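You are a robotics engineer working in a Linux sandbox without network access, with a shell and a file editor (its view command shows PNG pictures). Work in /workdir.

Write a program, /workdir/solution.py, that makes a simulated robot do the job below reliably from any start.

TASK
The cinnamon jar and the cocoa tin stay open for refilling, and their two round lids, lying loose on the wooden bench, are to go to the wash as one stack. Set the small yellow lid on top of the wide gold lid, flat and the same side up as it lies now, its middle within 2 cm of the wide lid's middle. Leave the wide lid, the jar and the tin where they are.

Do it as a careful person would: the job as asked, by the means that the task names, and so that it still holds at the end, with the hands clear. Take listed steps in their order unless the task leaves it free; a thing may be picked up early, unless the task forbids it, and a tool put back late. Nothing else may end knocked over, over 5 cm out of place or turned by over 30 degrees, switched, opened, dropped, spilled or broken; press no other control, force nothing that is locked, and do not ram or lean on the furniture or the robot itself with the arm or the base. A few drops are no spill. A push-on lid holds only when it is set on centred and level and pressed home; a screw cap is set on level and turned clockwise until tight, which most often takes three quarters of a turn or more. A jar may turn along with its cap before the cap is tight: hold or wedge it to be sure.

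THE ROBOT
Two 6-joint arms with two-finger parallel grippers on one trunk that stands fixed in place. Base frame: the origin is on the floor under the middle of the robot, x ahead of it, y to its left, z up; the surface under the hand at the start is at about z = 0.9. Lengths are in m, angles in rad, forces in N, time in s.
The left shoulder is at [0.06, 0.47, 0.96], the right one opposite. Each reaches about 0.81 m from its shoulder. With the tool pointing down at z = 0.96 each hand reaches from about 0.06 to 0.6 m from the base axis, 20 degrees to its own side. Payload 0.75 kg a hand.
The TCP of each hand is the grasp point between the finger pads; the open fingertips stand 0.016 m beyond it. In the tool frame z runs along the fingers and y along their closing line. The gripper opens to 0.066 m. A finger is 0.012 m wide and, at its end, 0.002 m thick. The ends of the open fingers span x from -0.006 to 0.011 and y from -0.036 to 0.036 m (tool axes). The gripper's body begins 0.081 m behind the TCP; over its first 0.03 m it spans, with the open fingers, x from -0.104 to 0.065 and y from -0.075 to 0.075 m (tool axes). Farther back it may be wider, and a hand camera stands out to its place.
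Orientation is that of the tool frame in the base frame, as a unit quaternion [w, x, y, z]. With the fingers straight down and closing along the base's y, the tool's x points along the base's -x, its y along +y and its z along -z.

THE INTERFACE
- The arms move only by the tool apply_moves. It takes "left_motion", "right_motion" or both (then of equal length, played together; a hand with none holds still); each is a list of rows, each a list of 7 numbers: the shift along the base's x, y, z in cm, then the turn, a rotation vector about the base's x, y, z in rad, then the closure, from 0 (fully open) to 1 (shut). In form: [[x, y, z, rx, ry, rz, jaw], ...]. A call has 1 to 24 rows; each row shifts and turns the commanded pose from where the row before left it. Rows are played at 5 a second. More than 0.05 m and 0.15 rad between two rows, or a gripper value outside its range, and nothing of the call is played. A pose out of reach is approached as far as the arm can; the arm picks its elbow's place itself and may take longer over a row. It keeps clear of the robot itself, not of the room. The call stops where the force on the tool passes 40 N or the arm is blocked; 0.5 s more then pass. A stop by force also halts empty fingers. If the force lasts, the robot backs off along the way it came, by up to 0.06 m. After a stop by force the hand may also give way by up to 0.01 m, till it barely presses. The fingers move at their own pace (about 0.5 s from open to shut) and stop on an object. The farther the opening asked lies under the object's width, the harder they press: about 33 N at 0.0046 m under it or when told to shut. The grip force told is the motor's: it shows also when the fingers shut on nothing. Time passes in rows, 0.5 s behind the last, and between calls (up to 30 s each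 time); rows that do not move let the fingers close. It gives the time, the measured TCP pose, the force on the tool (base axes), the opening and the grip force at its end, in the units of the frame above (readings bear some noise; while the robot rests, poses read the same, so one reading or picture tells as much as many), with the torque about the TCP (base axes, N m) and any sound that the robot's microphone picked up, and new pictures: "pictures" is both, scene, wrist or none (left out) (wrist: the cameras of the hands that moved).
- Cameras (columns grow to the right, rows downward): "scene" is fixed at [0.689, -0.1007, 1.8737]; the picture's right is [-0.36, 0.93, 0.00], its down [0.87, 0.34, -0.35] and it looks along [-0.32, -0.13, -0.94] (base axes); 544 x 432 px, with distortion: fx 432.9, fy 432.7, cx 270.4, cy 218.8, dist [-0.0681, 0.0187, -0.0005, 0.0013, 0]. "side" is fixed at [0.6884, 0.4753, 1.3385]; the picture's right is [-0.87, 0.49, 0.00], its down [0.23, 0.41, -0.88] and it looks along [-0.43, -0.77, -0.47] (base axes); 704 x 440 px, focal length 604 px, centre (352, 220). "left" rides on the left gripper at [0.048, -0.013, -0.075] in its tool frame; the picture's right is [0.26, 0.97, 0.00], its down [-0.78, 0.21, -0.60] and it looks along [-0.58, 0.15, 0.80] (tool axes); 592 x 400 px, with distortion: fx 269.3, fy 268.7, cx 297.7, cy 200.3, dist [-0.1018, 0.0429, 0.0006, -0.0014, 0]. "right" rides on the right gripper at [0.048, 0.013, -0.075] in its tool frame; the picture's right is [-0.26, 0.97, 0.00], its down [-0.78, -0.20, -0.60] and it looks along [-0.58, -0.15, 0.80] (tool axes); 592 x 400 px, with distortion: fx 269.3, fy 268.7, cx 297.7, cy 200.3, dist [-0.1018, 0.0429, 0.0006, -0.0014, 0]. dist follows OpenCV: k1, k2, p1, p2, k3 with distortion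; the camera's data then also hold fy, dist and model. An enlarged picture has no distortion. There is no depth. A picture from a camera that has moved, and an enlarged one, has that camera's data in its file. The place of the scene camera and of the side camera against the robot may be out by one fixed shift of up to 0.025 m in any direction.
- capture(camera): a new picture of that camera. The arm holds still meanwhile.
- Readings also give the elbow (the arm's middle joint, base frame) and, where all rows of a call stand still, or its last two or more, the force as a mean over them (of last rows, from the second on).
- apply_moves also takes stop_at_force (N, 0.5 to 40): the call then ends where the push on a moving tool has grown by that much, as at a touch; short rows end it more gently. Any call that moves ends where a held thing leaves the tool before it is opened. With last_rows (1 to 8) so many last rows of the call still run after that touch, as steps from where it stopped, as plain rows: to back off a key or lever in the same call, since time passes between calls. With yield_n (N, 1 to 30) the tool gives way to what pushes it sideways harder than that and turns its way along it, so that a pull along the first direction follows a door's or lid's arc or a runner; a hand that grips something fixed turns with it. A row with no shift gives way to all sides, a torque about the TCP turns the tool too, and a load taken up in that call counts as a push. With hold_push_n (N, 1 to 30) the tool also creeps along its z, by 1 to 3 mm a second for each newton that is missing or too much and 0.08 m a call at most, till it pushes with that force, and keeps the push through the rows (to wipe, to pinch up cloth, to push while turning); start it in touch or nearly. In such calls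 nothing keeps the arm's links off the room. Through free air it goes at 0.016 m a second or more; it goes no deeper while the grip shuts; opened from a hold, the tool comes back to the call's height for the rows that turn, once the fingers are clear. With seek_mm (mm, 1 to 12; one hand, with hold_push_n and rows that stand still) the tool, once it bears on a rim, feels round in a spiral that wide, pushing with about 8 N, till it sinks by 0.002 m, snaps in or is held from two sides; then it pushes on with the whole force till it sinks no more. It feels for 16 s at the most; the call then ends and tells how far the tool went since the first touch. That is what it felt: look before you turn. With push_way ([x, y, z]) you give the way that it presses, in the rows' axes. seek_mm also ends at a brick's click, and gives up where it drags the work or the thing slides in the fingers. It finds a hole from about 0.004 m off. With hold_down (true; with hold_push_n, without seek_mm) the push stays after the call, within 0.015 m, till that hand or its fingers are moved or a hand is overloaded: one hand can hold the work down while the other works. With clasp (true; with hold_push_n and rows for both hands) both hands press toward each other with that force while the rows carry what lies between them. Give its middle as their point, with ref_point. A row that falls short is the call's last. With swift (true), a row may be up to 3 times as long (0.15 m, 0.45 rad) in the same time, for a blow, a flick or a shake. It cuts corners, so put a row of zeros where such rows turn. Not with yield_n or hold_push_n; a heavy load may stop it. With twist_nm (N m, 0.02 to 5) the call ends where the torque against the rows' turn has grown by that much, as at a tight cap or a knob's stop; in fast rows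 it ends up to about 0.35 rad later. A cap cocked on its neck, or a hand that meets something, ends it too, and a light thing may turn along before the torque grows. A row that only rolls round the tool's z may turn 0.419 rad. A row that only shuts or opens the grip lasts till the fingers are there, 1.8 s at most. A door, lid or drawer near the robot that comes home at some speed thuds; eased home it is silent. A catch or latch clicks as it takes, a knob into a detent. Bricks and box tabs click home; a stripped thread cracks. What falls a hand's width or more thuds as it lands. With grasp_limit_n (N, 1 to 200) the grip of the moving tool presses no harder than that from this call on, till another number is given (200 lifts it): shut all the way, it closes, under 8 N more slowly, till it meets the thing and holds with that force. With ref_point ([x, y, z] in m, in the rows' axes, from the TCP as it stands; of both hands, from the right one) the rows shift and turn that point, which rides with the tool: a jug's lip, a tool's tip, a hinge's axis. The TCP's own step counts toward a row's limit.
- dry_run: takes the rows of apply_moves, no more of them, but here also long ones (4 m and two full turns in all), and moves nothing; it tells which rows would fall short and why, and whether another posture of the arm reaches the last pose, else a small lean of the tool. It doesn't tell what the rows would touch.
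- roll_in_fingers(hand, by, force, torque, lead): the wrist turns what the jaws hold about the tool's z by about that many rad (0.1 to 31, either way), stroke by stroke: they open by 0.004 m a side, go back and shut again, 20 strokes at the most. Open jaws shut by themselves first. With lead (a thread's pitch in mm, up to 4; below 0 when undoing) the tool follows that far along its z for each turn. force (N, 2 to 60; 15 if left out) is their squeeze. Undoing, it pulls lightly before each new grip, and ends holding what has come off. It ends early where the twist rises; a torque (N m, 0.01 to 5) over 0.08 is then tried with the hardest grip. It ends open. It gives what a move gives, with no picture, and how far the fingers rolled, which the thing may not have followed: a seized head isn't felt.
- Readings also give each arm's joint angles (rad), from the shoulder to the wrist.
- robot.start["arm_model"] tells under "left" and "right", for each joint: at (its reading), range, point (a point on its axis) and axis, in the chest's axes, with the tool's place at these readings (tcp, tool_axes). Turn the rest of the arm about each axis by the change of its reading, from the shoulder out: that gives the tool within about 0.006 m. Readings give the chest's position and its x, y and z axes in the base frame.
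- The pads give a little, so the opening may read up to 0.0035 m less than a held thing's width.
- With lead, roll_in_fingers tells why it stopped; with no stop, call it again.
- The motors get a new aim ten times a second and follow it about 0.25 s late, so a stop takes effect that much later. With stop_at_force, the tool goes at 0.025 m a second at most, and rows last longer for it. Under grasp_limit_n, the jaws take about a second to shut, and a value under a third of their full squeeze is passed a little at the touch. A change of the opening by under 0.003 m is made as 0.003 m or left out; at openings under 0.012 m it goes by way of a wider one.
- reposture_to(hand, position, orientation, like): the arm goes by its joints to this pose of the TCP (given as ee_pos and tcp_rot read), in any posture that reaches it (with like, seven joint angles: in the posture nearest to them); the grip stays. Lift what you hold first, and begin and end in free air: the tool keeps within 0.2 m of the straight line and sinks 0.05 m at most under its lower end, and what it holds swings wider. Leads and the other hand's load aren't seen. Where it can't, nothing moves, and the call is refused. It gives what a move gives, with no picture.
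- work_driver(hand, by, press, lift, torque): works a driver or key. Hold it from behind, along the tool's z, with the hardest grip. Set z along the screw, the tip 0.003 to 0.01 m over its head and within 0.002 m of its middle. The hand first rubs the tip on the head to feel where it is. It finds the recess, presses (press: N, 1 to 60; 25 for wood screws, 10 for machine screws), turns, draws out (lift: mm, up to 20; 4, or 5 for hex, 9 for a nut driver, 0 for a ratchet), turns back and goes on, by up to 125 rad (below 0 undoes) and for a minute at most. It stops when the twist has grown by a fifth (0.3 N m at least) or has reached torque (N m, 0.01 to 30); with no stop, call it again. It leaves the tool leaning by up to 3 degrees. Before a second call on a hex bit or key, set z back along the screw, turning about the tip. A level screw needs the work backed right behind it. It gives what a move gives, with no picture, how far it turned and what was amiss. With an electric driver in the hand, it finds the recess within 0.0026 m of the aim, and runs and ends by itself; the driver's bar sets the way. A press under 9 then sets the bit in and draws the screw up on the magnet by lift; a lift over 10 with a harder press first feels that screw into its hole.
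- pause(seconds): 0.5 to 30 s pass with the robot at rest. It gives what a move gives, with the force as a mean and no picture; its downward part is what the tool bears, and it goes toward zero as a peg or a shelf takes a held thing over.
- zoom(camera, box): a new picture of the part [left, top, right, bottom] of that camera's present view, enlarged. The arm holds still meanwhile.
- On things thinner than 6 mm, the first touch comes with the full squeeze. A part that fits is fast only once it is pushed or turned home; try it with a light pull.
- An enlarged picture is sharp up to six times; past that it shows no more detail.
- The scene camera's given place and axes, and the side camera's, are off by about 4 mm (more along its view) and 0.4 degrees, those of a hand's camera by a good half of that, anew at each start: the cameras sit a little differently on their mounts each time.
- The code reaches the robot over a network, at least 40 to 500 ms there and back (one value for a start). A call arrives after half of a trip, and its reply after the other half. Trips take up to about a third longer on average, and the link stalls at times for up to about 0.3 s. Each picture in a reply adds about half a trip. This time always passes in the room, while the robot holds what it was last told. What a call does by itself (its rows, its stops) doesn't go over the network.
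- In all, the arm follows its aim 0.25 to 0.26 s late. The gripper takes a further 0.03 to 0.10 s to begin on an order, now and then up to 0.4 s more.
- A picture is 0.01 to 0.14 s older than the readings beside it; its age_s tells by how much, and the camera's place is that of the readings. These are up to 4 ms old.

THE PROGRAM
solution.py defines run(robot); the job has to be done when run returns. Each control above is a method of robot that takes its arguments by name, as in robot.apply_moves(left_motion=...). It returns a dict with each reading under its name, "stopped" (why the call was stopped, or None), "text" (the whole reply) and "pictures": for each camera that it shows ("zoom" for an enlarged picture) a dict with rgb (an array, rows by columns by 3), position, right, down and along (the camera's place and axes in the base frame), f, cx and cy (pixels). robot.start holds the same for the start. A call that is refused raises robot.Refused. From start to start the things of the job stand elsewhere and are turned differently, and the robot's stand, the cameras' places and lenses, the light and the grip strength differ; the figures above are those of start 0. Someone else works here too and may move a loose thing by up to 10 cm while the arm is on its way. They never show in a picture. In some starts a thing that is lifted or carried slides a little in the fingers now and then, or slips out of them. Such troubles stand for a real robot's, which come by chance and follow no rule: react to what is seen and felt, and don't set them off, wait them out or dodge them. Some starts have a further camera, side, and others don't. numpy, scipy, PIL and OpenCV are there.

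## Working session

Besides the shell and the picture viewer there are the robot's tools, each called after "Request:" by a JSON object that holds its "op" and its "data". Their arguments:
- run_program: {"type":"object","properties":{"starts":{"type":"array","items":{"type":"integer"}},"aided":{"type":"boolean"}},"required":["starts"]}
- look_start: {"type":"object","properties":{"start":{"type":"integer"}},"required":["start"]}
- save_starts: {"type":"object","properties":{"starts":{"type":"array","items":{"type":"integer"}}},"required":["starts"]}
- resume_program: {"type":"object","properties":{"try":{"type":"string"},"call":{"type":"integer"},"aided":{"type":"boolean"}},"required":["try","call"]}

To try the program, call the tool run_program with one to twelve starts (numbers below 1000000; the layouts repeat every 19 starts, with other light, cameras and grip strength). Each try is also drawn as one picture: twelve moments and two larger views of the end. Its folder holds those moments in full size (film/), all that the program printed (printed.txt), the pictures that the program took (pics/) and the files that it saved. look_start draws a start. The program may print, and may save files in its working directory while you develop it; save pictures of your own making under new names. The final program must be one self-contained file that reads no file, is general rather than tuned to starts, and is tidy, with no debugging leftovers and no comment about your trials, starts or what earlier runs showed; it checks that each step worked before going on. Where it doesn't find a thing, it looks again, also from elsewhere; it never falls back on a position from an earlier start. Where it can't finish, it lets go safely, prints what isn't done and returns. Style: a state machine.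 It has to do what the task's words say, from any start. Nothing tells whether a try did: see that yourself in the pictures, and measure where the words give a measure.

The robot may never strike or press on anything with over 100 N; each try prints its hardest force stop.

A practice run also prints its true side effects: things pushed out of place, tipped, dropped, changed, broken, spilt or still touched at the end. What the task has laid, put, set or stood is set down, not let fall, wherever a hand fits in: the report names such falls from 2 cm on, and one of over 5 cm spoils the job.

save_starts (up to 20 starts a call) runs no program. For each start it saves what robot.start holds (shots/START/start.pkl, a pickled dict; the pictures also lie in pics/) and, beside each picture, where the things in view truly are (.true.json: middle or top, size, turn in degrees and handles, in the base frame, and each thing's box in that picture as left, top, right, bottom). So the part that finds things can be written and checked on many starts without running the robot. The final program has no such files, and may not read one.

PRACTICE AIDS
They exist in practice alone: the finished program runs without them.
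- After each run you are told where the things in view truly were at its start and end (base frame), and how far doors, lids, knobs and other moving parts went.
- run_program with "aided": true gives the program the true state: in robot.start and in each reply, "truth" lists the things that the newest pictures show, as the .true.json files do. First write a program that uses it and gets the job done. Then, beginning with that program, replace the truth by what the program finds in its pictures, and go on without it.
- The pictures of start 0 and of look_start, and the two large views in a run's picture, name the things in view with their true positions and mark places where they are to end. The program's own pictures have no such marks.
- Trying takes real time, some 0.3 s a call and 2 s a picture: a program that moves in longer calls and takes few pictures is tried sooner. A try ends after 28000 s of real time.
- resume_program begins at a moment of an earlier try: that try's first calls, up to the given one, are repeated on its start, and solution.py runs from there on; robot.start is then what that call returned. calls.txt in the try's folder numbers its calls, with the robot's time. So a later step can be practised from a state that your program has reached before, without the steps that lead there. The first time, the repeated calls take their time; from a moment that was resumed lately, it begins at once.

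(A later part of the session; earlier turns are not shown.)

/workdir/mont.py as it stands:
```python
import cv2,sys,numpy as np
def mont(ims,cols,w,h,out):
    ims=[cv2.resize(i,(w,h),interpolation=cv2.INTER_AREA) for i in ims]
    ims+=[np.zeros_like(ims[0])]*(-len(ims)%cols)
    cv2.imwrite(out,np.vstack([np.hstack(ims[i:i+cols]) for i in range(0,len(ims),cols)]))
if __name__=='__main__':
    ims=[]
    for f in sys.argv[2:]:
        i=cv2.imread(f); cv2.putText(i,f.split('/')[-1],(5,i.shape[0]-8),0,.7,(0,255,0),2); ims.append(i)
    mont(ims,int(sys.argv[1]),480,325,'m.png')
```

```bash
cd /workdir && wc -l main.py && cat main.py
```

```text
792 main.py
"""Set the small yellow lid flat on the middle of the wide gold lid.

A fixed camera gives a coarse map of the bench. The lids lie too far out for a
vertical tool, so the hand leans outward, with the same lean at pick and place
to keep the lid level. The last centimetres are steered by the hand's camera,
which measures the lids against the fingers. Every round ends in a new survey,
which either confirms the stack or starts the next round.
"""
from collections import namedtuple
from enum import Enum, auto

import cv2
import numpy as np
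from scipy.ndimage import distance_transform_edt, map_coordinates
from scipy.optimize import least_squares
from scipy.spatial.transform import Rotation

Shape = namedtuple("Shape", "radius height fillet mirrors")
Lid = namedtuple("Lid", "top axis")
Visit = namedtuple("Visit", "cost top facing")
Plan = namedtuple("Plan", "cost arm lean pick place")

UP = np.array([0.0, 0.0, 1.0])
LEVEL = np.array([1.0, 1.0, 0.0])
BENCH_Z = 0.9
CELL = 0.002
MAP_X = np.arange(0.15, 0.86, CELL)
MAP_Y = np.arange(-0.55, 0.55, CELL)
MAP = np.dstack([*np.meshgrid(MAP_X, MAP_Y, indexing="ij"), np.full((len(MAP_X), len(MAP_Y)), BENCH_Z)])

SMALL = Shape(radius=0.0191, height=0.0187, fillet=0.0012, mirrors=False)
WIDE = Shape(radius=0.0396, height=0.018, fillet=0.002, mirrors=True)

OPEN, SHUT = 0.0, 1.0
GRIP_N = 20
GRIP_POINT = np.array([-0.001, 0.0, 0.0055])  # middle of the held lid's top, in the tool frame
LEANS = np.radians(np.arange(25, 53, 3))
SWIVELS = np.radians([0, 15, -15, 30, -30, 45, -45, 60, -60, 80, -80])
STANDOFF = 0.10
CARRY_HEIGHT = 0.036
TRAVEL_Z = 1.11
SHOULDER_SLACK = 0.026  # rad of command that friction swallows when the shoulder reverses
CENTRED = 0.015
MAX_ROUNDS = 10


# ---------------------------------------------------------------- geometry

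def unit(vector):
    return vector / np.linalg.norm(vector, axis=-1, keepdims=True)


def flat_length(vector):
    return np.linalg.norm(vector[..., :2], axis=-1)


def turn(rotvec):
    return Rotation.from_rotvec(rotvec).as_matrix()


def turn_between(start, end):
    return Rotation.from_matrix(end @ start.T).as_rotvec()


def tool_facing(heading, lean):
    """Tool axes with a level closing line and the fingers leaning from straight down toward heading."""
    return turn(heading * UP) @ turn([0.0, -lean, 0.0]) @ np.diag([-1.0, 1.0, -1.0])


def underside(lid):
    """The middle of the small lid's bottom, and the height of its lowest point."""
    middle = lid.top - SMALL.height * lid.axis
    return middle, middle[2] - SMALL.radius * flat_length(lid.axis)


# ---------------------------------------------------------------- pictures

def sample(image, pixels, outside=np.nan):
    return map_coordinates(image, [pixels[..., 1], pixels[..., 0]], order=1, cval=outside)


def morph(mask, how, radius):
    size = 2 * int(radius / CELL) + 1
    disc = cv2.getStructuringElement(cv2.MORPH_ELLIPSE, (size, size))
    return cv2.morphologyEx(mask.astype(np.uint8), how, disc) > 0


def ring_mean(cells, inner, outer):
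    span = np.arange(-int(outer / CELL), int(outer / CELL) + 1) * CELL
    distance = np.hypot(*np.meshgrid(span, span))
    ring = ((distance >= inner) & (distance <= outer)).astype(np.float32)
    return cv2.filter2D(cells.astype(np.float32), -1, ring / ring.sum(), borderType=cv2.BORDER_CONSTANT)


class View:
    """A picture freed of lens distortion, with its camera and its colour features."""

    def __init__(self, picture):
        self.origin = np.array(picture["position"], float)
        self.axes = np.array([picture[name] for name in ("right", "down", "along")], float)
        self.focal = np.array([picture["f"], picture.get("fy", picture["f"])], float)
        self.centre = np.array([picture["cx"], picture["cy"]], float)
        rgb = np.asarray(picture["rgb"], np.float32)
        if picture.get("dist") is not None:
            lens = np.diag([*self.focal, 1.0])
            lens[:2, 2] = self.centre
            rgb = cv2.undistort(rgb, lens, np.array(picture["dist"], float))
        self.rgb = cv2.GaussianBlur(rgb, (0, 0), 0.8)
        red, green, blue = cv2.split(self.rgb)
        self.hue = np.clip((green - blue) / (np.maximum(red - blue, 0) + 5), 0, 1.1)  # 0 red, 1 yellow
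        self.greenness = np.clip(green / (red + 1), 0, 1.1)
        self.paleness = blue / (red + 1)
        colourful = (self.paleness < 0.55) & (red - blue > 40)
        self.dark = ~colourful & (red < 110)
        orange = colourful & (red - blue > 70) & (self.hue > 0.33) & (self.hue < 0.75)
        wood_hue = np.median(self.hue[orange]) if orange.any() else 0.5
        self.wood = colourful & (red > 70) & (np.abs(self.hue - wood_hue) < 0.2)
        self.yellow = np.clip((self.hue - wood_hue - 0.08) / 0.08, 0, 1) * (green - blue > 35) * (green < 1.08 * red)
        self.glare = (green > max(165, 0.9 * green.max())) & (self.greenness > 0.85)

    def project(self, points):
        local = (points - self.origin) @ self.axes.T
        return self.centre + self.focal * local[..., :2] / np.maximum(local[..., 2:], 1e-3)

    def from_above(self, image, height):
        """The image laid on the map's cells, at that height over the bench."""
        return sample(image.astype(np.float32), self.project(MAP + height * UP), 0.0)

    def covered_by(self, solids):
        """The pixels behind convex solids, each given by its points."""
        mask = np.zeros(self.hue.shape, np.uint8)
        for points in solids:
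            cv2.fillConvexPoly(mask, cv2.convexHull(self.project(points).astype(np.int32)), 1)
        return mask > 0


def lid_candidates(view, shape, beside=None):
    """Top middles of yellow or glaring discs of a lid's size on the wood, likeliest first."""
    radius = shape.radius
    yellow, glare, wood = (view.from_above(m, shape.height) for m in (view.yellow, view.glare, view.wood))
    bright = np.maximum(yellow, glare)
    around = bright if beside is None else bright * (flat_length(MAP - beside) > WIDE.radius + 0.004)
    score = (0.8 * ring_mean(bright, 0, radius) + 0.2 * ring_mean(yellow, 0, radius)
             - ring_mean(around + 0.4 * (1 - np.maximum(wood, bright)), radius + 0.004, radius + 0.014))
    if beside is not None:
        score[flat_length(MAP - beside) < WIDE.radius] = 0
    for _ in range(3):
        best = np.unravel_index(score.argmax(), score.shape)
        if score[best] < 0.38:
            return
        yield MAP[best] + shape.height * UP
        score[flat_length(MAP - MAP[best]) < 2 * radius] = 0


def outline(view, shape, lid):
    """Points on a lid's visible edges, their outward normals in the picture, and which ring its top."""
    sight = view.origin - lid.top
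    near = unit(sight - (sight @ lid.axis) * lid.axis)
    across = np.cross(lid.axis, near)
    flank = np.arccos(min(1.0, shape.radius / (sight @ near)))

    def wall(angles, depths):
        outward = np.outer(np.cos(angles), near) + np.outer(np.sin(angles), across)
        core = lid.top + (shape.radius - shape.fillet) * outward - np.outer(depths, lid.axis)
        rays = view.origin - core
        return core, outward, np.arctan2(rays @ lid.axis, np.sum(rays * outward, 1))

    # On the rounded edge, slope says where the top's colour ends as seen from the camera.
    core, outward, rise = wall(np.linspace(0, 2 * np.pi, 60, endpoint=False), shape.fillet)
    slope = np.maximum(rise - np.pi / 2, np.minimum(rise / 2, np.pi / 2 - rise) if shape.mirrors else 0.35)
    parts = [(core, outward, slope, np.cross(lid.axis, outward))]
    if not shape.mirrors and flank > 0.5:
        core, outward, rise = wall(np.linspace(-flank, flank, 24), shape.height - shape.fillet)
        parts.append((core, outward, rise - np.pi / 2, np.cross(lid.axis, outward)))
        for side in (-1, 1):
            core, outward, _ = wall(np.full(6, side * flank), np.linspace(0.25, 0.8, 6) * shape.height)
            parts.append((core, outward, np.zeros(6), np.tile(side * lid.axis, (6, 1))))
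    core, outward, slope, tangent = (np.concatenate(part) for part in zip(*parts))
    points = core + shape.fillet * (outward * np.cos(slope)[:, None] + np.outer(np.sin(slope), lid.axis))
    along = unit(view.project(points + 1e-4 * tangent) - view.project(points))
    return points, along[:, ::-1] * [-1, 1], np.arange(len(points)) < len(parts[0][0])


def fit_lid(view, shape, guess, search, hidden=False, tilt_doubt=0.06):
    """The lid whose outline matches the picture, within search of the guess; None if there is none."""
    unseen = cv2.dilate((view.dark | hidden).astype(np.uint8), np.ones((3, 3), np.uint8))
    hue = np.where(unseen, np.nan, np.maximum(view.hue, view.glare * np.float32(0.9)))

    def contrast(pixels, normals, on_top, gap):
        inner, outer = pixels - gap * normals, pixels + gap * normals
        return (np.where(on_top, 0.5, 1.5) * (sample(hue, inner) - sample(hue, outer))
                + 0.7 * on_top * (sample(view.greenness, inner) - sample(view.greenness, outer)))

    ray = unit(guess.top - view.origin)
    if ray @ view.axes[2] < 0.3:
        return None
    sideways = unit(np.cross(ray, view.axes[1]))
    ray_axes = np.array([sideways, np.cross(ray, sideways), ray])
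    pixel = np.linalg.norm(guess.top - view.origin) / view.focal[0]
    start = guess.top
    for extent in (search, min(search, 0.006)):
        points, normals, on_top = outline(view, shape, Lid(start, guess.axis))
        step = max(1.5 * pixel, extent / 16)
        span = np.arange(-int(extent / step), int(extent / step) + 1) * step
        depths = np.linspace(-1, 1, 9) * min(2 * extent, 0.035)
        shifts = np.stack(np.meshgrid(span, span, depths), -1).reshape(-1, 3) @ ray_axes
        strength = contrast(view.project(points + shifts[:, None]), normals, on_top, 1 + step / pixel)
        start = start + shifts[np.nansum(np.clip(strength, -0.1, 0.1), 1).argmax()]

    tilt_axes = unit(np.cross(guess.axis, np.eye(3)[:2]))

    def lid_at(x):
        return Lid(start + 1e-3 * x[:3], unit(guess.axis + tilt_doubt * x[3:] @ tilt_axes))

    def misfit(x):
        trial = lid_at(x)
        moved = trial.top + (points - lid.top) @ turn(np.cross(lid.axis, trial.axis)).T
        return np.sum((view.project(moved) - edges) * normals, 1)

    solution = np.zeros(5)
    for width in (7.0, 4.0, 3.0):
        lid = lid_at(solution)
        points, normals, on_top = outline(view, shape, lid)
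        offsets = np.arange(-width, width + 0.01, 0.25)
        probes = view.project(points) + offsets[:, None, None] * normals
        strength = np.mean([contrast(probes + aside * normals[:, ::-1] * [1, -1], normals, on_top, 1.5)
                            for aside in (-1.5, 0.0, 1.5)], 0)
        seen = np.isfinite(strength).all(0)
        strength = np.nan_to_num(strength)
        best = strength.argmax(0)
        edges = probes[best, np.arange(len(best))]
        weight = np.clip(strength.max(0) / 0.08, 0, 1) * seen * (np.abs(offsets[best]) < width)
        solution = least_squares(lambda x: np.concatenate([weight * misfit(x), x[:3] / 50, x[3:]]),
                                 solution, loss="cauchy").x
    matched = (weight > 0.5) & (np.abs(misfit(solution)) < 1.8)
    if seen.mean() < 0.35 or matched.sum() < 0.55 * seen.sum():
        return None
    return lid_at(solution)


def at_height(view, point, z):
    """Where the camera's ray through the point meets the height z."""
    ray = point - view.origin
    return view.origin + ray * (z - view.origin[2]) / ray[2]


def find_on_top(view, wide_top):
    """The small lid's top middle if a close view shows it lying flat on the wide lid, else None."""
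    middle = wide_top + SMALL.height * UP
    points, normals, _ = outline(view, SMALL, Lid(middle, UP))
    span = np.arange(-WIDE.radius, WIDE.radius, 0.0007)
    shifts = np.stack(np.meshgrid(span, span, [0.0]), -1).reshape(-1, 3)
    shifts = shifts[flat_length(shifts) < WIDE.radius]
    pixels = view.project(points + shifts[:, None])
    gap = max(1.5, 0.0007 * view.focal[0] / np.linalg.norm(middle - view.origin))
    channels = cv2.split(cv2.GaussianBlur(view.rgb, (0, 0), 0.7))

    def change(way):
        return sum(np.abs(sample(c, pixels + gap * way, 0.0) - sample(c, pixels - gap * way, 0.0)) for c in channels)

    score = np.clip((change(normals) - 2 * change(normals[:, ::-1] * [1, -1])) / 20, 0, 1).mean(1)
    return middle + shifts[score.argmax()] if score.max() > 0.5 else None


class BenchMap:
    """Where the bench is bare wood, and where low or tall things stand on it."""

    def __init__(self, view, small_top, wide_top):
        self.lids = {shape: flat_length(MAP - top) < shape.radius
                     for shape, top in ((SMALL, small_top), (WIDE, wide_top))}
        seen = view.from_above(view.rgb[..., 0], WIDE.height) > 0
        near_lids = morph(self.lids[SMALL] | self.lids[WIDE], cv2.MORPH_DILATE, 0.014)
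        taken = ~self.bare(view) & ~near_lids
        taken = morph(morph(taken, cv2.MORPH_CLOSE, 0.01), cv2.MORPH_OPEN, 0.008)
        # Broad patches are flat things such as a plate, or the floor if they reach the robot.
        broad = morph(morph(taken, cv2.MORPH_OPEN, 0.065), cv2.MORPH_DILATE, 0.024) & taken
        labels = cv2.connectedComponents((broad & seen).astype(np.uint8))[1]
        nearest = np.flatnonzero(seen.any(1))[0]
        floor = np.isin(labels, labels[nearest:nearest + 5]) & (labels > 0)
        self.tall = morph(taken & ~broad & seen, cv2.MORPH_OPEN, 0.008)
        self.room = self.distances(taken)
        self.to_tall = self.distances(self.tall)
        self.to_low = self.distances(broad & seen & ~floor)

    @staticmethod
    def bare(view):
        wood, yellow, paleness, red = (view.from_above(m, WIDE.height)
                                       for m in (view.wood, view.yellow, view.paleness, view.rgb[..., 0]))
        plain = morph(wood > 0.5, cv2.MORPH_OPEN, 0.02).astype(np.float32)

        def against_wood(cells):
            return cells - cv2.GaussianBlur(cells * plain, (0, 0), 20) / (cv2.GaussianBlur(plain, (0, 0), 20) + 1e-6)

        return ((wood > 0.5) & (yellow < 0.99) & (np.abs(against_wood(paleness)) < 0.16)
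                & (against_wood(np.log(red + 20)) > -0.4))

    @staticmethod
    def distances(mask):
        if not mask.any():
            return np.ones(mask.shape)
        return CELL * (distance_transform_edt(~mask) - distance_transform_edt(mask))

    @staticmethod
    def read(cells, points):
        where = (points[..., :2] - MAP[0, 0, :2]) / CELL
        return map_coordinates(cells, [where[..., 0], where[..., 1]], order=1, mode="nearest")

    def risk(self, points):
        """A cost that grows as the points come close to things on the bench."""
        height = points[:, 2] - BENCH_Z
        tall = np.maximum(self.read(self.to_tall, points), 2 * (height - 0.115)).min()
        low = np.maximum(self.read(self.to_low, points), 2 * (height - 0.022)).min()
        return 12 * max(0.0, 1 - tall / 0.045) ** 2 + 3 * max(0.0, 1 - low / 0.02) ** 2
< truncated lines 316-473 >


def cheapest(options):
    return min((option for option in options if option), key=lambda option: option.cost, default=None)


def carry_risk(bench, pick, place):
    rotvec = turn_between(pick.facing, place.facing)
    height = (BENCH_Z + CARRY_HEIGHT + SMALL.height) * UP
    return bench.risk(np.vstack([(pick.top + part * (place.top - pick.top)) * LEVEL + height
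                                 + HAND @ (turn(part * rotvec) @ pick.facing).T for part in np.linspace(0, 1, 10)]))


def best_transfer(arm, picks, goal, bench, offset):
    """The cheapest single carry to the goal; picks holds the arm's way to the lid for each lean."""
    plans = []
    for lean, pick in zip(LEANS, picks):
        place = pick and best_visit(arm, lean, goal, bench, offset)
        if place:
            plans.append(Plan(pick.cost + place.cost + carry_risk(bench, pick, place), arm, lean, pick, place))
    return cheapest(plans)


def choose_plan(arms, small_top, wide_top, bench, offset):
    """A carry onto the wide lid or, where that is out of reach or tight, to a bare spot on the way."""
    def picks_at(arm, top):
        avoid = wide_top if flat_length(top - wide_top) > WIDE.radius else None
        return [best_visit(arm, lean, top, bench, offset, avoid) for lean in LEANS]

    def first_leg(goal):
        plans = [best_transfer(arm, picks[arm], goal, bench, offset) for arm in arms]
        return cheapest(plan._replace(cost=plan.cost + 0.7 * plan.arm.parked) for plan in plans if plan)

    picks = {arm: picks_at(arm, small_top) for arm in arms}
    stack_top = wide_top + SMALL.height * UP
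    options = [first_leg(stack_top)]
    if options[0] and options[0].cost < 5:
        return options[0]
    spots = (MAP + SMALL.height * UP)[::20, ::20][bench.room[::20, ::20] > 0.06]
    spots = spots[(flat_length(spots - wide_top) > 0.1) & (flat_length(spots - small_top) > 0.04)]
    for spot in spots[np.argsort(flat_length(spots - wide_top) + flat_length(spots - small_top))[:12]]:
        first = first_leg(spot)
        second = first and cheapest(best_transfer(arm, picks_at(arm, spot), stack_top, bench, offset) for arm in arms)
        if second:
            options.append(first._replace(cost=first.cost + second.cost + 2))
    return cheapest(options)


# ---------------------------------------------------------------- the job

class State(Enum):
    SURVEY = auto()
    PLAN = auto()
    REACH = auto()
    ALIGN = auto()
    GRIP = auto()
    LIFT = auto()
    CARRY = auto()
    REDIRECT = auto()
    LOWER = auto()
    RELEASE = auto()
    WITHDRAW = auto()
    DONE = auto()
    FAILED = auto()


class Job:
    """The state machine: each state is a method that does one step, checks it and names the next."""

    def __init__(self, robot):
        self.robot = robot
        self.arms = [Arm(robot, "left"), Arm(robot, "right")]
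        self.rounds = 0
        self.redirects = 0
        self.trouble = None
        self.bench = self.small_top = self.wide_top = self.route = None
        self.offset = np.zeros(3)  # from the map to the arm's readings
        self.sighted = False       # whether the hand's camera has measured that offset in this round
        self.target = None         # the small lid before the grip, then the face that it is to stand on
        self.held = None           # the small lid in the tool frame

    def run(self):
        state = State.SURVEY
        while state not in (State.DONE, State.FAILED):
            state = getattr(self, state.name.lower())()
        return state

    def setback(self, trouble, then):
        self.trouble = trouble
        print(f"Setback: {trouble}.")
        return then

    # ---- looking

    def capture(self, camera):
        return View(self.robot.capture(camera=camera)["pictures"][camera])

    def close_up(self, camera, view, point):
        half = 0.075 * view.focal / np.linalg.norm(point - view.origin)
        size = view.hue.shape[::-1]
        corners = np.clip([view.project(point) - half, view.project(point) + half], 0, size)
        return View(self.robot.zoom(camera=camera, box=[int(c) for c in corners.ravel()])["pictures"]["zoom"])

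    def find(self, camera, view, shape, beside=None):
        """A lid's top middle on the bench and the close-up that confirms it, or two Nones."""
        for top in lid_candidates(view, shape, beside):
            close = self.close_up(camera, view, top)
            lid = fit_lid(close, shape, Lid(top, UP), 0.012)
            if lid and np.linalg.norm(lid.top - top) < 0.2 * np.linalg.norm(top - view.origin):
                return at_height(close, lid.top, top[2]), close
        return None, None

    def viewpoints(self):
        """Cameras to search with, one after the other; the hands go out to look if the fixed ones fail."""
        yield "scene"
        if "side" in self.robot.start["pictures"]:
            yield "side"
        for arm in self.arms:
            for heading, distance in ((0.8, 0.42), (1.05, 0.48), (0.75, 0.54), (0.5, 0.46)):
                heading *= -np.sign(arm.shoulder[1])
                place = arm.shoulder + [distance * np.cos(heading), distance * np.sin(heading), 0.16]
                if arm.travel(place, tool_facing(heading, 0.45)):
                    yield arm.side
            arm.park()
        yield "scene"

    def held_lid(self):
        return Lid(self.arm.position + self.arm.facing @ self.held.top, self.arm.facing @ self.held.axis)

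    def note_held(self, lid):
        if lid:
            self.held = Lid((lid.top - self.arm.position) @ self.arm.facing, lid.axis @ self.arm.facing)

    def sight(self, view, shape, guess, search):
        """A lid as the hand's camera shows it past the fingers and their load, or None."""
        solids = self.arm.fingers()
        if shape is WIDE:
            solids.append(outline(view, SMALL, self.held_lid())[0])
        lid = fit_lid(view, shape, guess, search, view.covered_by(solids), 0.06 if shape is WIDE else 0.12)
        return lid if lid and abs(lid.top[2] - guess.top[2]) < 0.025 else None

    @property
    def stacking(self):
        return flat_length(self.route.place.top - self.wide_top) < WIDE.radius

    # ---- states

    def survey(self):
        """With the hands clear, find both lids and tell whether they are stacked."""
        for arm in sorted(self.arms, key=lambda arm: arm is not self.arm):
            arm.park()
        small = wide = overview = None
        for camera in self.viewpoints():
            view = self.capture(camera)
            overview = overview or view
            wide_here, close = self.find(camera, view, WIDE)
            small_here = find_on_top(close, wide_here) if close else None
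            if small_here is not None and flat_length(small_here - wide_here) < CENTRED:
                print(f"The lids are stacked, {1000 * flat_length(small_here - wide_here):.0f} mm off centre.")
                return State.DONE
            if small_here is None:
                small_here, _ = self.find(camera, view, SMALL, wide_here)
            small = small if small_here is None else small_here
            wide = wide if wide_here is None else wide_here
            if small is not None and wide is not None:
                break
        else:
            return self.setback(f"no camera shows the {'wide' if wide is None else 'small'} lid", State.FAILED)
        self.rounds += 1
        if self.rounds > MAX_ROUNDS:
            return self.setback(f"{MAX_ROUNDS} rounds did not stack the lids", State.FAILED)
        self.small_top, self.wide_top, self.bench = small, wide, BenchMap(overview, small, wide)
        self.sighted, self.redirects = False, 0
        return State.PLAN

    def plan(self):
        self.route = choose_plan(self.arms, self.small_top, self.wide_top, self.bench, self.offset)
        if not self.route:
            return self.setback("a lid lies out of reach", State.FAILED)
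        self.arm = self.route.arm
        for arm in self.arms:
            if arm is not self.arm:
                arm.park()
        return State.REACH

    def reach(self):
        """Stand off from the small lid and find it with the hand's camera."""
        facing = self.route.pick.facing
        guess = Lid(self.small_top + self.offset, UP)
        if not self.arm.travel(guess.top - facing @ GRIP_POINT - STANDOFF * facing[:, 2] + 0.015 * UP, facing):
            return self.setback("the hand did not get to the small lid", State.SURVEY)
        if self.bench.outdated(self.capture("scene")):
            return self.setback("something on the bench has moved", State.SURVEY)
        self.target = self.sight(self.capture(self.arm.side), SMALL, guess, 0.045)
        if not self.target:
            return self.setback("the hand's camera does not show the small lid", State.SURVEY)
        self.offset = self.target.top - self.small_top
        if self.sighted:
            return State.ALIGN
        self.sighted = True
        return State.PLAN

    def align(self):
        """Close in along the fingers, looking after each step, till the lid lies between the pads."""
        facing = self.route.pick.facing
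        ahead = np.cross(facing[:, 1], UP)
        facing = turn(-np.clip(facing[:, 1] @ self.target.axis, -0.1, 0.1) * ahead) @ facing
        stages = [0.055, 0.028, 0.011, 0.0]
        for tries in range(10):
            if not self.arm.move(self.target.top - facing @ GRIP_POINT - stages[0] * facing[:, 2], facing):
                return self.setback("the hand was stopped near the small lid", State.WITHDRAW)
            self.target = self.sight(self.capture(self.arm.side), SMALL, self.target, 0.012)
            if not self.target:
                return self.setback("the small lid is no longer before the fingers", State.WITHDRAW)
            error = self.target.top - self.arm.position - self.arm.facing @ GRIP_POINT
            if len(stages) > 1:
                if abs(error @ facing[:, 1]) < 0.007:
                    stages.pop(0)
            elif max(abs(error @ ahead), abs(error[2]), abs(error @ facing[:, 1]) / 2) < 0.001 + 0.0005 * tries:
                return State.GRIP
        return self.setback("the fingers did not settle round the small lid", State.WITHDRAW)

    def grip(self):
        self.offset = self.target.top - self.small_top
        self.note_held(self.target)
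        self.arm.set_jaw(SHUT)
        if abs(self.arm.opening - 2 * SMALL.radius) > 0.005:
            return self.setback("the fingers did not shut across the small lid", State.RELEASE)
        return State.LIFT

    def lift(self):
        facing = self.arm.facing
        goal = self.arm.position + (BENCH_Z + SMALL.height + CARRY_HEIGHT - self.small_top[2]) * UP
        for _ in range(3):
            self.arm.move(goal, facing)
            if not self.arm.holding:
                return self.setback("the small lid left the fingers as it was lifted", State.WITHDRAW)
            if self.arm.position[2] > goal[2] - 0.005:
                break
        return State.CARRY

    def carry(self):
        """Bring the lid over its place, and find the wide lid under it."""
        place = self.route.place
        self.target = Lid(place.top + self.offset - SMALL.height * UP, UP)
        top = place.top * LEVEL + (BENCH_Z + SMALL.height + CARRY_HEIGHT) * UP + self.offset
        goal = top - place.facing @ self.held.top - 0.016 * unit(place.facing[:, 2] * LEVEL)
        arrived = self.arm.move(goal, place.facing, pace=0.02)
        if not self.arm.holding:
            return self.setback("the small lid left the fingers on the way", State.WITHDRAW)
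        if not arrived:
            return self.setback("the hand was stopped on the way", State.REDIRECT)
        view = self.capture(self.arm.side)
        self.note_held(self.sight(view, SMALL, self.held_lid(), 0.008))
        if self.stacking:
            self.target = self.sight(view, WIDE, self.target, 0.03)
            if not self.target:
                return self.setback("the wide lid is not under the hand", State.REDIRECT)
        return State.LOWER

    def redirect(self):
        """Head for where the wide lid is now; failing that, put the small lid back for a new survey."""
        self.redirects += 1
        if self.redirects > 3:
            self.target = Lid(self.held_lid().top * LEVEL + (BENCH_Z + self.offset[2]) * UP, UP)
            return State.LOWER
        wide, _ = self.find("scene", self.capture("scene"), WIDE) if self.redirects < 3 else (None, None)
        place = None
        if wide is not None:
            self.wide_top = wide
            place = best_visit(self.arm, self.route.lean, wide + SMALL.height * UP, self.bench, self.offset)
        if not place or place.cost + carry_risk(self.bench, self.route.place, place) > 4:
            place = self.route.pick
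        self.route = self.route._replace(place=place)
        return State.CARRY

    def lower(self):
        """Go down in steps, looking after each, till the lid stands."""
        facing = self.arm.facing
        ahead = unit(facing[:, 2] * LEVEL)
        press = 0.002 if self.stacking else 0.005
        for _ in range(8):
            middle, lowest = underside(self.held_lid())
            aside, gap = (self.target.top - middle) * LEVEL, lowest - self.target.top[2]
            last = gap < 0.011 and flat_length(aside) < 0.012
            shift = aside - (gap + press) * UP if last else aside - 0.005 * ahead - (gap - 0.007) * UP
            before = self.arm.position
            moved = self.arm.move(before + shift, facing, pace=0.005)
            if not self.arm.holding:
                return self.setback("the small lid left the fingers as it was lowered", State.WITHDRAW)
            if self.stacking:
                self.target = self.sight(self.capture(self.arm.side), WIDE, self.target, 0.012) or self.target
            borne = not moved or before[2] - self.arm.position[2] < -0.3 * shift[2]
            if last and (borne or underside(self.held_lid())[1] - self.target.top[2] < 0.0025 - press):
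                break
        return State.RELEASE

    def release(self):
        for _ in range(3):
            self.arm.set_jaw(OPEN)
            if self.arm.opening > 2 * SMALL.radius + 0.015:
                return State.WITHDRAW
        return self.setback("the fingers do not open", State.FAILED)

    def withdraw(self):
        """Rise off the lids, then back away along the fingers."""
        facing = self.arm.facing
        self.arm.move(self.arm.position + 0.02 * UP - 0.015 * facing[:, 2], facing)
        self.arm.jaw = OPEN
        self.arm.move(self.arm.position - 0.07 * facing[:, 2], facing, pace=0.02)
        return State.SURVEY


def run(robot):
    job = Job(robot)
    state = job.run()
    for arm in job.arms:
        arm.park()
    if state is State.FAILED:
        print(f"Not done: the small lid is not seen on the middle of the wide lid; {job.trouble}.")
```

```bash
cd /workdir && cat build.py dev_tail.py pv.py t7.py; ls; ls runs | head -50
```

```text
import sys
s=open('main.py').read()
def ins(before,line):
    global s
    assert s.count(before)==1,before
    s=s.replace(before,line+'\n'+before)
ins("    if seen.mean() <", "    _OUT.append(f'   fit@{len(_LOG)-1} {\"W\" if shape.mirrors else \"S\"} seen {seen.mean():.2f} sup {matched.sum()/max(1,seen.sum()):.2f} top {lid_at(solution).top.round(4)} d {((lid_at(solution).top-guess.top)*1000).round(1)} ax {np.degrees(lid_at(solution).axis[:2]).round(1)}')")
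ins("    return middle + shifts[", "    _OUT.append(f'   ontop@{len(_LOG)-1} {score.max():.2f} {(shifts[score.argmax()]*1000).round(1)}')")
s+=open('dev_tail.py').read()
for f in sys.argv[1:]: s+=open(f).read()
open('solution.py','w').write(s)


# ======== dev recorder
import pickle as _pk, traceback as _tb, time as _tm
_LOG = []; _OUT = []
class _Rec:
    def __init__(s, r): s._r = r; s.start = r.start; s.Refused = r.Refused; _LOG.append(('start', {}, r.start))
    def __getattr__(s, n):
        def f(**k):
            r = getattr(s._r, n)(**k); _LOG.append((n, k, r))
            if n == 'apply_moves':
                h = 'left' if 'left_motion' in k else 'right'
                _OUT.append(f"  {len(_LOG)-1} {h} t{r['time_s']} p{r[h+'_ee_pos']} F{np.linalg.norm(r[h+'_force']):.0f} w{r[h+'_grip_width']} {r['stopped'] or ''} {r.get('sound') or ''}")
            return r
        return f
def _wrap(name):
    o = getattr(Job, name)
    def f(s):
        _OUT.append(name.upper()); t = _tm.process_time(); r = o(s)
        if name == 'survey' and s.small_top is not None: _OUT.append(f' small {s.small_top.round(3)} wide {s.wide_top.round(3)}')
        if name in ('plan', 'redirect') and s.route:
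            p = s.route; _OUT.append(f' {p.arm.side} lean {np.degrees(p.lean):.0f} cost {p.cost:.2f} ({p.pick.cost:.2f} {p.place.cost:.2f}) to {p.place.top.round(3)} off {s.offset.round(3)} cpu {_tm.process_time()-t:.1f}')
        if name in ('grip', 'carry', 'lower') and s.held:
            _OUT.append(f' held {(s.held.top*1000).round(1)} tilt {np.degrees(s.held_lid().axis[:2]).round(1)}' + (f' rel {((underside(s.held_lid())[0]-s.target.top)*1000).round(1)}' if s.target else ''))
        return r
    setattr(Job, name, f)
for _s in State:
    if hasattr(Job, _s.name.lower()): _wrap(_s.name.lower())
_mv = Arm.move
def _move(s, p, R, pace=0.01):
    r = _mv(s, p, R, pace); _OUT[-1] += f' err {((s.position-p)*1000).round(1)} spare {s.spare_reach(s.position, s.facing)*1000:.0f}'; return r
Arm.move = _move
_run = run
def run(robot):
    try: _run(_Rec(robot))
    finally:
        _pk.dump(_LOG, open('log.pkl', 'wb')); open('out.txt', 'w').write('\n'.join(_OUT) + '\n')
import cv2,numpy as np,pickle,sys
from mont import mont
ims=[]
for a in sys.argv[2:]:
    run,idx=a.split(':'); n,s=run.split('_'); L=pickle.load(open(f'runs/{int(n):03d}_start{s}/log.pkl','rb'))
    for i in map(int,idx.split(',')):
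        (c,p),=L[i][2]['pictures'].items()
        im=p['rgb'][0:250,130:470] if c in('left','right') else p['rgb']
        im=cv2.resize(im[:,:,::-1],(310,228),interpolation=cv2.INTER_AREA); cv2.putText(im,f"{s}:{i}",(5,220),0,.5,(0,255,0),1); ims.append(im)
mont(ims,int(sys.argv[1]),310,228,'m.png')
import solution as S, pickle, numpy as np, sys, time, glob
from solution import *
from mont import mont
class Rb: pass
ims=[]
for s in map(int,sys.argv[1:]):
    d=pickle.load(open(f'shots/{s}/start.pkl','rb')); v=View(d['pictures']['scene']); r=Rb(); r.start=d
    w=next(lid_candidates(v,WIDE)); sm=next(lid_candidates(v,SMALL,w)); b=BenchMap(v,sm,w)
    arms=[Arm(r,'left'),Arm(r,'right')]; t=time.time(); p=choose_plan(arms,sm,w,b,np.zeros(3))
    sw=lambda x:np.degrees(np.arctan2(x.facing[1,2],x.facing[0,2])-p.arm.heading_to(x.top)).round()
    print(s,p.arm.side,np.degrees(p.lean).round(),f'{p.cost:.2f} {p.pick.cost:.2f} {p.place.cost:.2f}',sw(p.pick),sw(p.place),'relay' if p.place.top[2]<.93 else '',b.outdated(v),f'{time.time()-t:.1f}')
    im=np.dstack([v.from_above(v.rgb[...,k],.018) for k in(2,1,0)]).astype(np.uint8)
    for m,c in((b.to_low<0,(255,0,0)),(b.tall,(255,0,255))):
        cv2.drawContours(im,cv2.findContours(m.astype(np.uint8),cv2.RETR_LIST,cv2.CHAIN_APPROX_NONE)[0],-1,c,2)
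    cv2.putText(im,str(s),(5,25),0,1,(0,255,0),2); ims.append(im)
mont(ims,5,280,180,'m.png')
build.py
dev_tail.py
feat.py
fr.py
left.png
m.png
m2.png
main.py
mont.py
ov.png
ov.py
ov0.png
ov12.png
ov18.png
ov2.py
ov6.png
pics
pv.py
right.png
runs
shots
show.py
solution.py
start0
t1.py
t2.py
t3.py
t4.py
t5.py
t6.py
t7.py
vis.py
002_start0
003_start0
003_start12
003_start14
003_start7
006_start1
006_start13
006_start15
006_start17
006_start2
006_start5042
```

```bash
cd /workdir && sed -n 312,476p main.py
```

```text
        low = np.maximum(self.read(self.to_low, points), 2 * (height - 0.022)).min()
        return 12 * max(0.0, 1 - tall / 0.045) ** 2 + 3 * max(0.0, 1 - low / 0.02) ** 2

    def outdated(self, view):
        """Whether bare wood now shows where a lid or a tall thing was mapped."""
        was_taken = self.lids[SMALL] | self.lids[WIDE] | self.tall
        return morph(was_taken & self.bare(view), cv2.MORPH_OPEN, 0.012).any()


# ---------------------------------------------------------------- arms

def box(xs, ys, zs):
    return np.stack(np.meshgrid(xs, ys, zs), -1).reshape(-1, 3)


FINGERTIPS = box([-0.003, 0.008], [-0.036, -0.02, 0.02, 0.036], [0.016, 0.0])
HAND = np.vstack([
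    FINGERTIPS,
    box([-0.015, 0.018], [-0.055, 0.055], [-0.03, -0.06]),
    box([-0.03, 0.0, 0.03], np.linspace(-0.075, 0.075, 5), [-0.081, -0.111]),
    box([-0.104, -0.07, 0.065], [-0.03, 0.0, 0.03], [-0.075, -0.111]),
    box([-0.035, 0.035], [-0.035, 0.0, 0.035], [-0.15, -0.19, -0.22]),
])


class Arm:
    """One arm: its readings, its reach, and straight moves counted from the measured pose."""

    def __init__(self, robot, side):
        self.robot, self.side, self.reply = robot, side, robot.start
        model = robot.start["arm_model"][side]
        joints = np.array([*(model["point"][i] for i in (1, 3, 5)), model["tcp"]])
        self.upper, self.fore, self.hand = np.linalg.norm(np.diff(joints, axis=0), axis=1)
        self.shoulder = joints[0] @ np.array(robot.start["chest axes"]) + robot.start["chest position"]
        self.jaw = OPEN
        self.rising = True
        self.parked = False

    @property
    def position(self):
        return np.array(self.reply[self.side + "_ee_pos"], float)

    @property
    def facing(self):
        return Rotation.from_quat(np.roll(self.reply[self.side + "_tcp_rot"], -1)).as_matrix()

    @property
    def opening(self):
        return self.reply[self.side + "_grip_width"]

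    @property
    def holding(self):
        return self.jaw == SHUT and 0.012 < self.opening < 0.05

    def heading_to(self, point):
        return np.arctan2(point[1] - self.shoulder[1], point[0] - self.shoulder[0])

    def wrist(self, position, facing):
        """The wrist's place, from the shoulder."""
        return position - self.hand * facing[:, 2] - self.shoulder

    def spare_reach(self, position, facing):
        return self.upper + self.fore - np.linalg.norm(self.wrist(position, facing))

    def upper_arm(self, position, facing):
        """The upper arm's angle over the horizontal, and the elbow's place from the shoulder."""
        wrist = self.wrist(position, facing)
        span = np.linalg.norm(wrist)
        bend = np.clip((self.upper ** 2 + span ** 2 - self.fore ** 2) / (2 * self.upper * span), -1, 1)
        angle = np.arcsin(wrist[2] / span) + np.arccos(bend)
        return angle, self.upper * (np.cos(angle) * unit(wrist * LEVEL) + np.sin(angle) * UP)

    def fingers(self):
        """The two fingers as convex solids in the base frame."""
        half = self.opening / 2 - 0.002
        finger = np.vstack([box([-0.005, 0.01], [half, half + 0.006], [0.018]),
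                            box([-0.015, 0.028], [half, half + 0.03], [-0.04])])
        return [self.position + (finger * [1, side, 1]) @ self.facing.T for side in (-1, 1)]

    def play(self, steps):
        """Play (shift, turn) steps and let the arm settle; False if the robot stopped them."""
        rows = [[*map(float, 100 * shift), *map(float, rotvec), self.jaw] for shift, rotvec in steps]
        rows.append([0.0] * 6 + [self.jaw])
        for first in range(0, len(rows), 24):
            motion = {self.side + "_motion": rows[first:first + 24]}
            self.reply = self.robot.apply_moves(**motion, grasp_limit_n=GRIP_N)
            if self.reply["stopped"]:
                print(f"The {self.side} arm stopped: {self.reply['stopped']}")
                return False
        return True

    def move(self, position, facing, pace=0.01):
        """Go straight to a pose at pace metres a row, taking up the slack where the shoulder reverses."""
        self.parked = False
        here, now = self.position, self.facing
        shift, rotvec = position - here, turn_between(now, facing)
        count = int(np.ceil(max(np.linalg.norm(shift) / pace, np.linalg.norm(rotvec) / 0.1, 1)))
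        steps = []
        for _ in range(count):
            before = self.upper_arm(here, now)[0]
            here, now = here + shift / count, turn(rotvec / count) @ now
            swing = self.upper_arm(here, now)[0] - before
            if abs(swing) > 0.003 and (swing > 0) != self.rising:
                self.rising = swing > 0
                slack = np.sign(swing) * SHOULDER_SLACK * unit(np.cross(self.wrist(here, now), UP))
                steps.append((np.cross(slack, here - self.shoulder), slack))
            steps.append((shift / count, rotvec / count))
        return self.play(steps)

    def set_jaw(self, jaw):
        self.jaw = jaw
        return self.play([(np.zeros(3), np.zeros(3))] * 3)

    def overhead(self, position, facing):
        """The place at travel height over a position, drawn in as far as the reach asks."""
        place = position + max(0.0, TRAVEL_Z - position[2]) * UP
        while self.spare_reach(place, facing) < 0.03:
            place = place - 0.005 * unit(self.wrist(place, facing) * LEVEL)
        return place

    def travel(self, position, facing):
        """Go to a pose, over the things on the bench unless it is close by."""
        route = [(position, facing)]
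        if flat_length(position - self.position) > 0.06 or np.linalg.norm(turn_between(self.facing, facing)) > 0.4:
            route = [(self.overhead(self.position, self.facing), self.facing),
                     (self.overhead(position, facing), facing)] + route
        return all(self.move(*pose, pace=0.03) for pose in route) and np.linalg.norm(position - self.position) < 0.04

    def park(self):
        """Stand high in front of the shoulder, clear of the bench and of the cameras' view."""
        place = self.shoulder + [0.21, -0.05 * np.sign(self.shoulder[1]), 0.18]
        for _ in range(2):
            self.parked = self.parked or self.travel(place, tool_facing(self.heading_to(place), 0.0))


# ---------------------------------------------------------------- planning

def best_visit(arm, lean, top, bench, offset, avoid=None):
    """The cheapest way for the arm to hold the small lid with its top at this map point, or None.

    offset leads from the map to the arm's readings; avoid is the wide lid's top if it is in the way.
    """
    visits = []
    for swivel in SWIVELS:
        facing = tool_facing(arm.heading_to(top + offset) + swivel, lean)
        tool = top - facing @ GRIP_POINT
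        spare = arm.spare_reach(tool + offset + 0.02 * UP, facing)
        forearm = unit(arm.wrist(tool + offset, facing) - arm.upper_arm(tool + offset, facing)[1])
        wrist_bend = np.arcsin(forearm[2]) - np.arcsin(facing[2, 2])
        if spare < 0.009 or wrist_bend < 0.1:
            continue
        cost = (1.5 * swivel ** 2 + 2 * max(0.0, lean - 0.6) + 3 * max(0.0, 1 - spare / 0.032) ** 2
                + 2 * max(0.0, 1 - wrist_bend / 0.25))
        cost += bench.risk(np.vstack([tool - back * facing[:, 2] + HAND @ facing.T
                                      for back in np.linspace(0, STANDOFF, 4)]))
        if avoid is not None:
            gap = flat_length(tool + FINGERTIPS @ facing.T - avoid).min() - WIDE.radius
            cost += 4 * max(0.0, 1 - gap / 0.014) ** 2
        visits.append(Visit(cost, top, facing))
    return cheapest(visits)


def cheapest(options):
    return min((option for option in options if option), key=lambda option: option.cost, default=None)
```

```bash
cd /workdir && cat runs/006_start15/out.txt | cut -c1-190; cat mont.py; ls runs/006_start15
```

```text
SURVEY
  1 left t1.0 p[0.2682, 0.1123, 1.1209] F8 w0.0661   err [0.  0.  0.1] spare 55
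  2 left t4.1 p[0.272, 0.4242, 1.1459] F15 w0.0661   err [2.  4.1 5.8] spare 163
  3 left t5.1 p[0.2693, 0.4205, 1.1394] F14 w0.0661   err [-0.7  0.4 -0.7] spare 169
  4 right t6.1 p[0.2996, -0.1904, 1.1201] F2 w0.0661   err [ 0.3 -0.3 -0.2] spare 90
  5 right t8.5 p[0.2742, -0.4232, 1.142] F13 w0.0661   err [ 4.2 -3.3  1.9] spare 165
  6 right t9.5 p[0.269, -0.4194, 1.1399] F14 w0.0661   err [-1.   0.5 -0.2] spare 169
   fit@8 W seen 1.00 sup 0.93 top [0.567  0.0298 0.9131] d [ 1.  -0.2 -4.9] ax [4.5 3.5]
   ontop@8 0.37 [ 15.  -16.5   0. ]
   fit@9 S seen 1.00 sup 0.88 top [ 0.4858 -0.1404  0.9133] d [-0.2 -0.4 -5.4] ax [-1.4 -3.1]
 small [ 0.486 -0.14   0.919] wide [0.567 0.029 0.918]
PLAN
 right lean 46 cost 3.02 (1.07 1.04) to [0.567 0.029 0.937] off [0. 0. 0.] cpu 0.0
REACH
  10 right t12.1 p[0.2687, -0.4194, 1.1396] F12 w0.0661   err [-0.3  0.  -0.3] spare 169
  11 right t15.1 p[0.4263, -0.1861, 1.1045] F5 w0.0661   err [ 0.4  0.3 -5.5] spare 176
  12 right t16.7 p[0.4259, -0.1836, 1.0094] F7 w0.0661   err [-0.   2.8  3.1] spare 235
   fit@14 S seen 1.00 sup 0.99 top [ 0.4968 -0.1392  0.9137] d [10.4  0.3 -5. ] ax [-0.7  6.5]
PLAN
 right lean 49 cost 2.97 (1.90 0.95) to [0.567 0.029 0.937] off [ 0.01   0.    -0.005] cpu 0.0
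REACH
  15 right t19.0 p[0.426, -0.1828, 1.1034] F8 w0.0661   err [ 0.1  0.8 -6.6] spare 176
  16 right t21.2 p[0.4171, -0.1495, 1.1109] F15 w0.0661   err [-0.1 -0.3  0.9] spare 145
  17 right t22.8 p[0.4174, -0.1477, 1.0034] F7 w0.0661   err [0.2 1.5 6.2] spare 199
   fit@19 S seen 1.00 sup 1.00 top [ 0.5028 -0.1342  0.9268] d [ 6.   5.  13.1] ax [-1.5  4.1]
ALIGN
  20 right t25.3 p[0.4554, -0.1385, 0.9591] F14 w0.0661   err [-1.1 -1.4 -6.6] spare 180
   fit@21 S seen 1.00 sup 1.00 top [ 0.4999 -0.132   0.9257] d [-2.9  2.2 -1.2] ax [-1.8  3.2]
  22 right t27.0 p[0.4723, -0.1339, 0.9476] F15 w0.0661   err [-1.7 -0.3  0.8] spare 170
   fit@23 S seen 1.00 sup 0.98 top [ 0.4997 -0.1317  0.9246] d [-0.2  0.3 -1.1] ax [-2.4  4.2]
  24 right t28.6 p[0.4871, -0.1337, 0.9328] F13 w0.0661   err [ 0.5 -1.1 -1.8] spare 165
   fit@25 S seen 1.00 sup 0.92 top [ 0.499  -0.1312  0.9235] d [-0.7  0.5 -1.1] ax [-2.7  3.9]
  26 right t30.1 p[0.4926, -0.1319, 0.9251] F14 w0.0661   err [-1.6 -0.3 -1.2] spare 162
   fit@27 S seen 1.00 sup 0.92 top [ 0.4985 -0.1312  0.9233] d [-0.5  0.  -0.1] ax [-2.1  3.4]
GRIP
  28 right t32.7 p[0.4948, -0.1304, 0.9266] F6 w0.0384  
 held [-2.6  0.1  5.7] tilt [-2.5  3. ] rel [  3.    0.5 -17.1]
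LIFT
  29 right t34.5 p[0.4944, -0.1298, 0.9561] F9 w0.0384   err [-0.4  0.6 -6.5] spare 151
  30 right t35.5 p[0.4958, -0.1293, 0.9622] F9 w0.0384   err [ 1.   1.1 -0.4] spare 150
CARRY
  31 right t38.5 p[0.5666, 0.0209, 0.9641] F27 w0.0384   err [-1.4  2.   3. ] spare 28
   fit@32 S seen 0.56 sup 0.54 top [0.5711 0.0255 0.9609] d [ 1.5 -0.5 -1.4] ax [-1.5  0.6]
   fit@32 W seen 0.77 sup 0.65 top [0.5831 0.0331 0.9063] d [  3.9  -4.7 -16.3] ax [-0.1  2.5]
 held [-2.6  0.1  5.7] tilt [ 1.  -2.7] rel [-13.9  -6.1  37.3]
LOWER
  33 right t41.1 p[0.5766, 0.0208, 0.9332] F26 w0.0384   err [-1.4 -1.9 -1.5] spare 26
   fit@34 W seen 0.60 sup 0.81 top [0.5745 0.0322 0.9085] d [-8.6 -0.8  2.2] ax [-0.8  4.2]
  35 right t42.6 p[0.5777, 0.0236, 0.9332] F8 w0.0384   err [ 5.8 -2.6  5.3] spare 26
   fit@36 W seen 0.58 sup 0.77 top [0.5756 0.034  0.9098] d [1.1 1.7 1.4] ax [-1.7  4.4]
 held [-2.6  0.1  5.7] tilt [ 0.5 -2.9] rel [ 5.  -4.2  3. ]
RELEASE
  37 right t44.5 p[0.5772, 0.0248, 0.9322] F8 w0.0661  
WITHDRAW
  38 right t46.3 p[0.5692, 0.0189, 0.9515] F27 w0.0661   err [ -2.2   3.9 -10.4] spare 30
  39 right t47.9 p[0.5431, -0.0266, 1.0018] F25 w0.0661   err [1.  0.4 5. ] spare 66
SURVEY
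  40 right t49.7 p[0.5411, -0.0308, 1.1094] F21 w0.0661   err [ 5.9  1.9 -0.6] spare 28
  41 right t53.9 p[0.2693, -0.423, 1.1666] F10 w0.0661   err [-0.7 -3.1 26.5] spare 150
  42 right t54.9 p[0.2696, -0.4223, 1.142] F12 w0.0661   err [-0.4 -2.4  1.9] spare 167
   fit@44 W seen 1.00 sup 0.95 top [0.5688 0.0325 0.9128] d [ 0.8  0.5 -5.2] ax [4.8 3.1]
   ontop@44 0.87 [ 4.5 -8.8  0. ]
 small [ 0.486 -0.14   0.919] wide [0.567 0.029 0.918]
import cv2,sys,numpy as np
def mont(ims,cols,w,h,out):
    ims=[cv2.resize(i,(w,h),interpolation=cv2.INTER_AREA) for i in ims]
    ims+=[np.zeros_like(ims[0])]*(-len(ims)%cols)
    cv2.imwrite(out,np.vstack([np.hstack(ims[i:i+cols]) for i in range(0,len(ims),cols)]))
if __name__=='__main__':
    ims=[]
    for f in sys.argv[2:]:
        i=cv2.imread(f); cv2.putText(i,f.split('/')[-1],(5,i.shape[0]-8),0,.7,(0,255,0),2); ims.append(i)
    mont(ims,int(sys.argv[1]),480,325,'m.png')
calls.txt
film
film.png
log.pkl
out.txt
pics
printed.txt
solution.py
```

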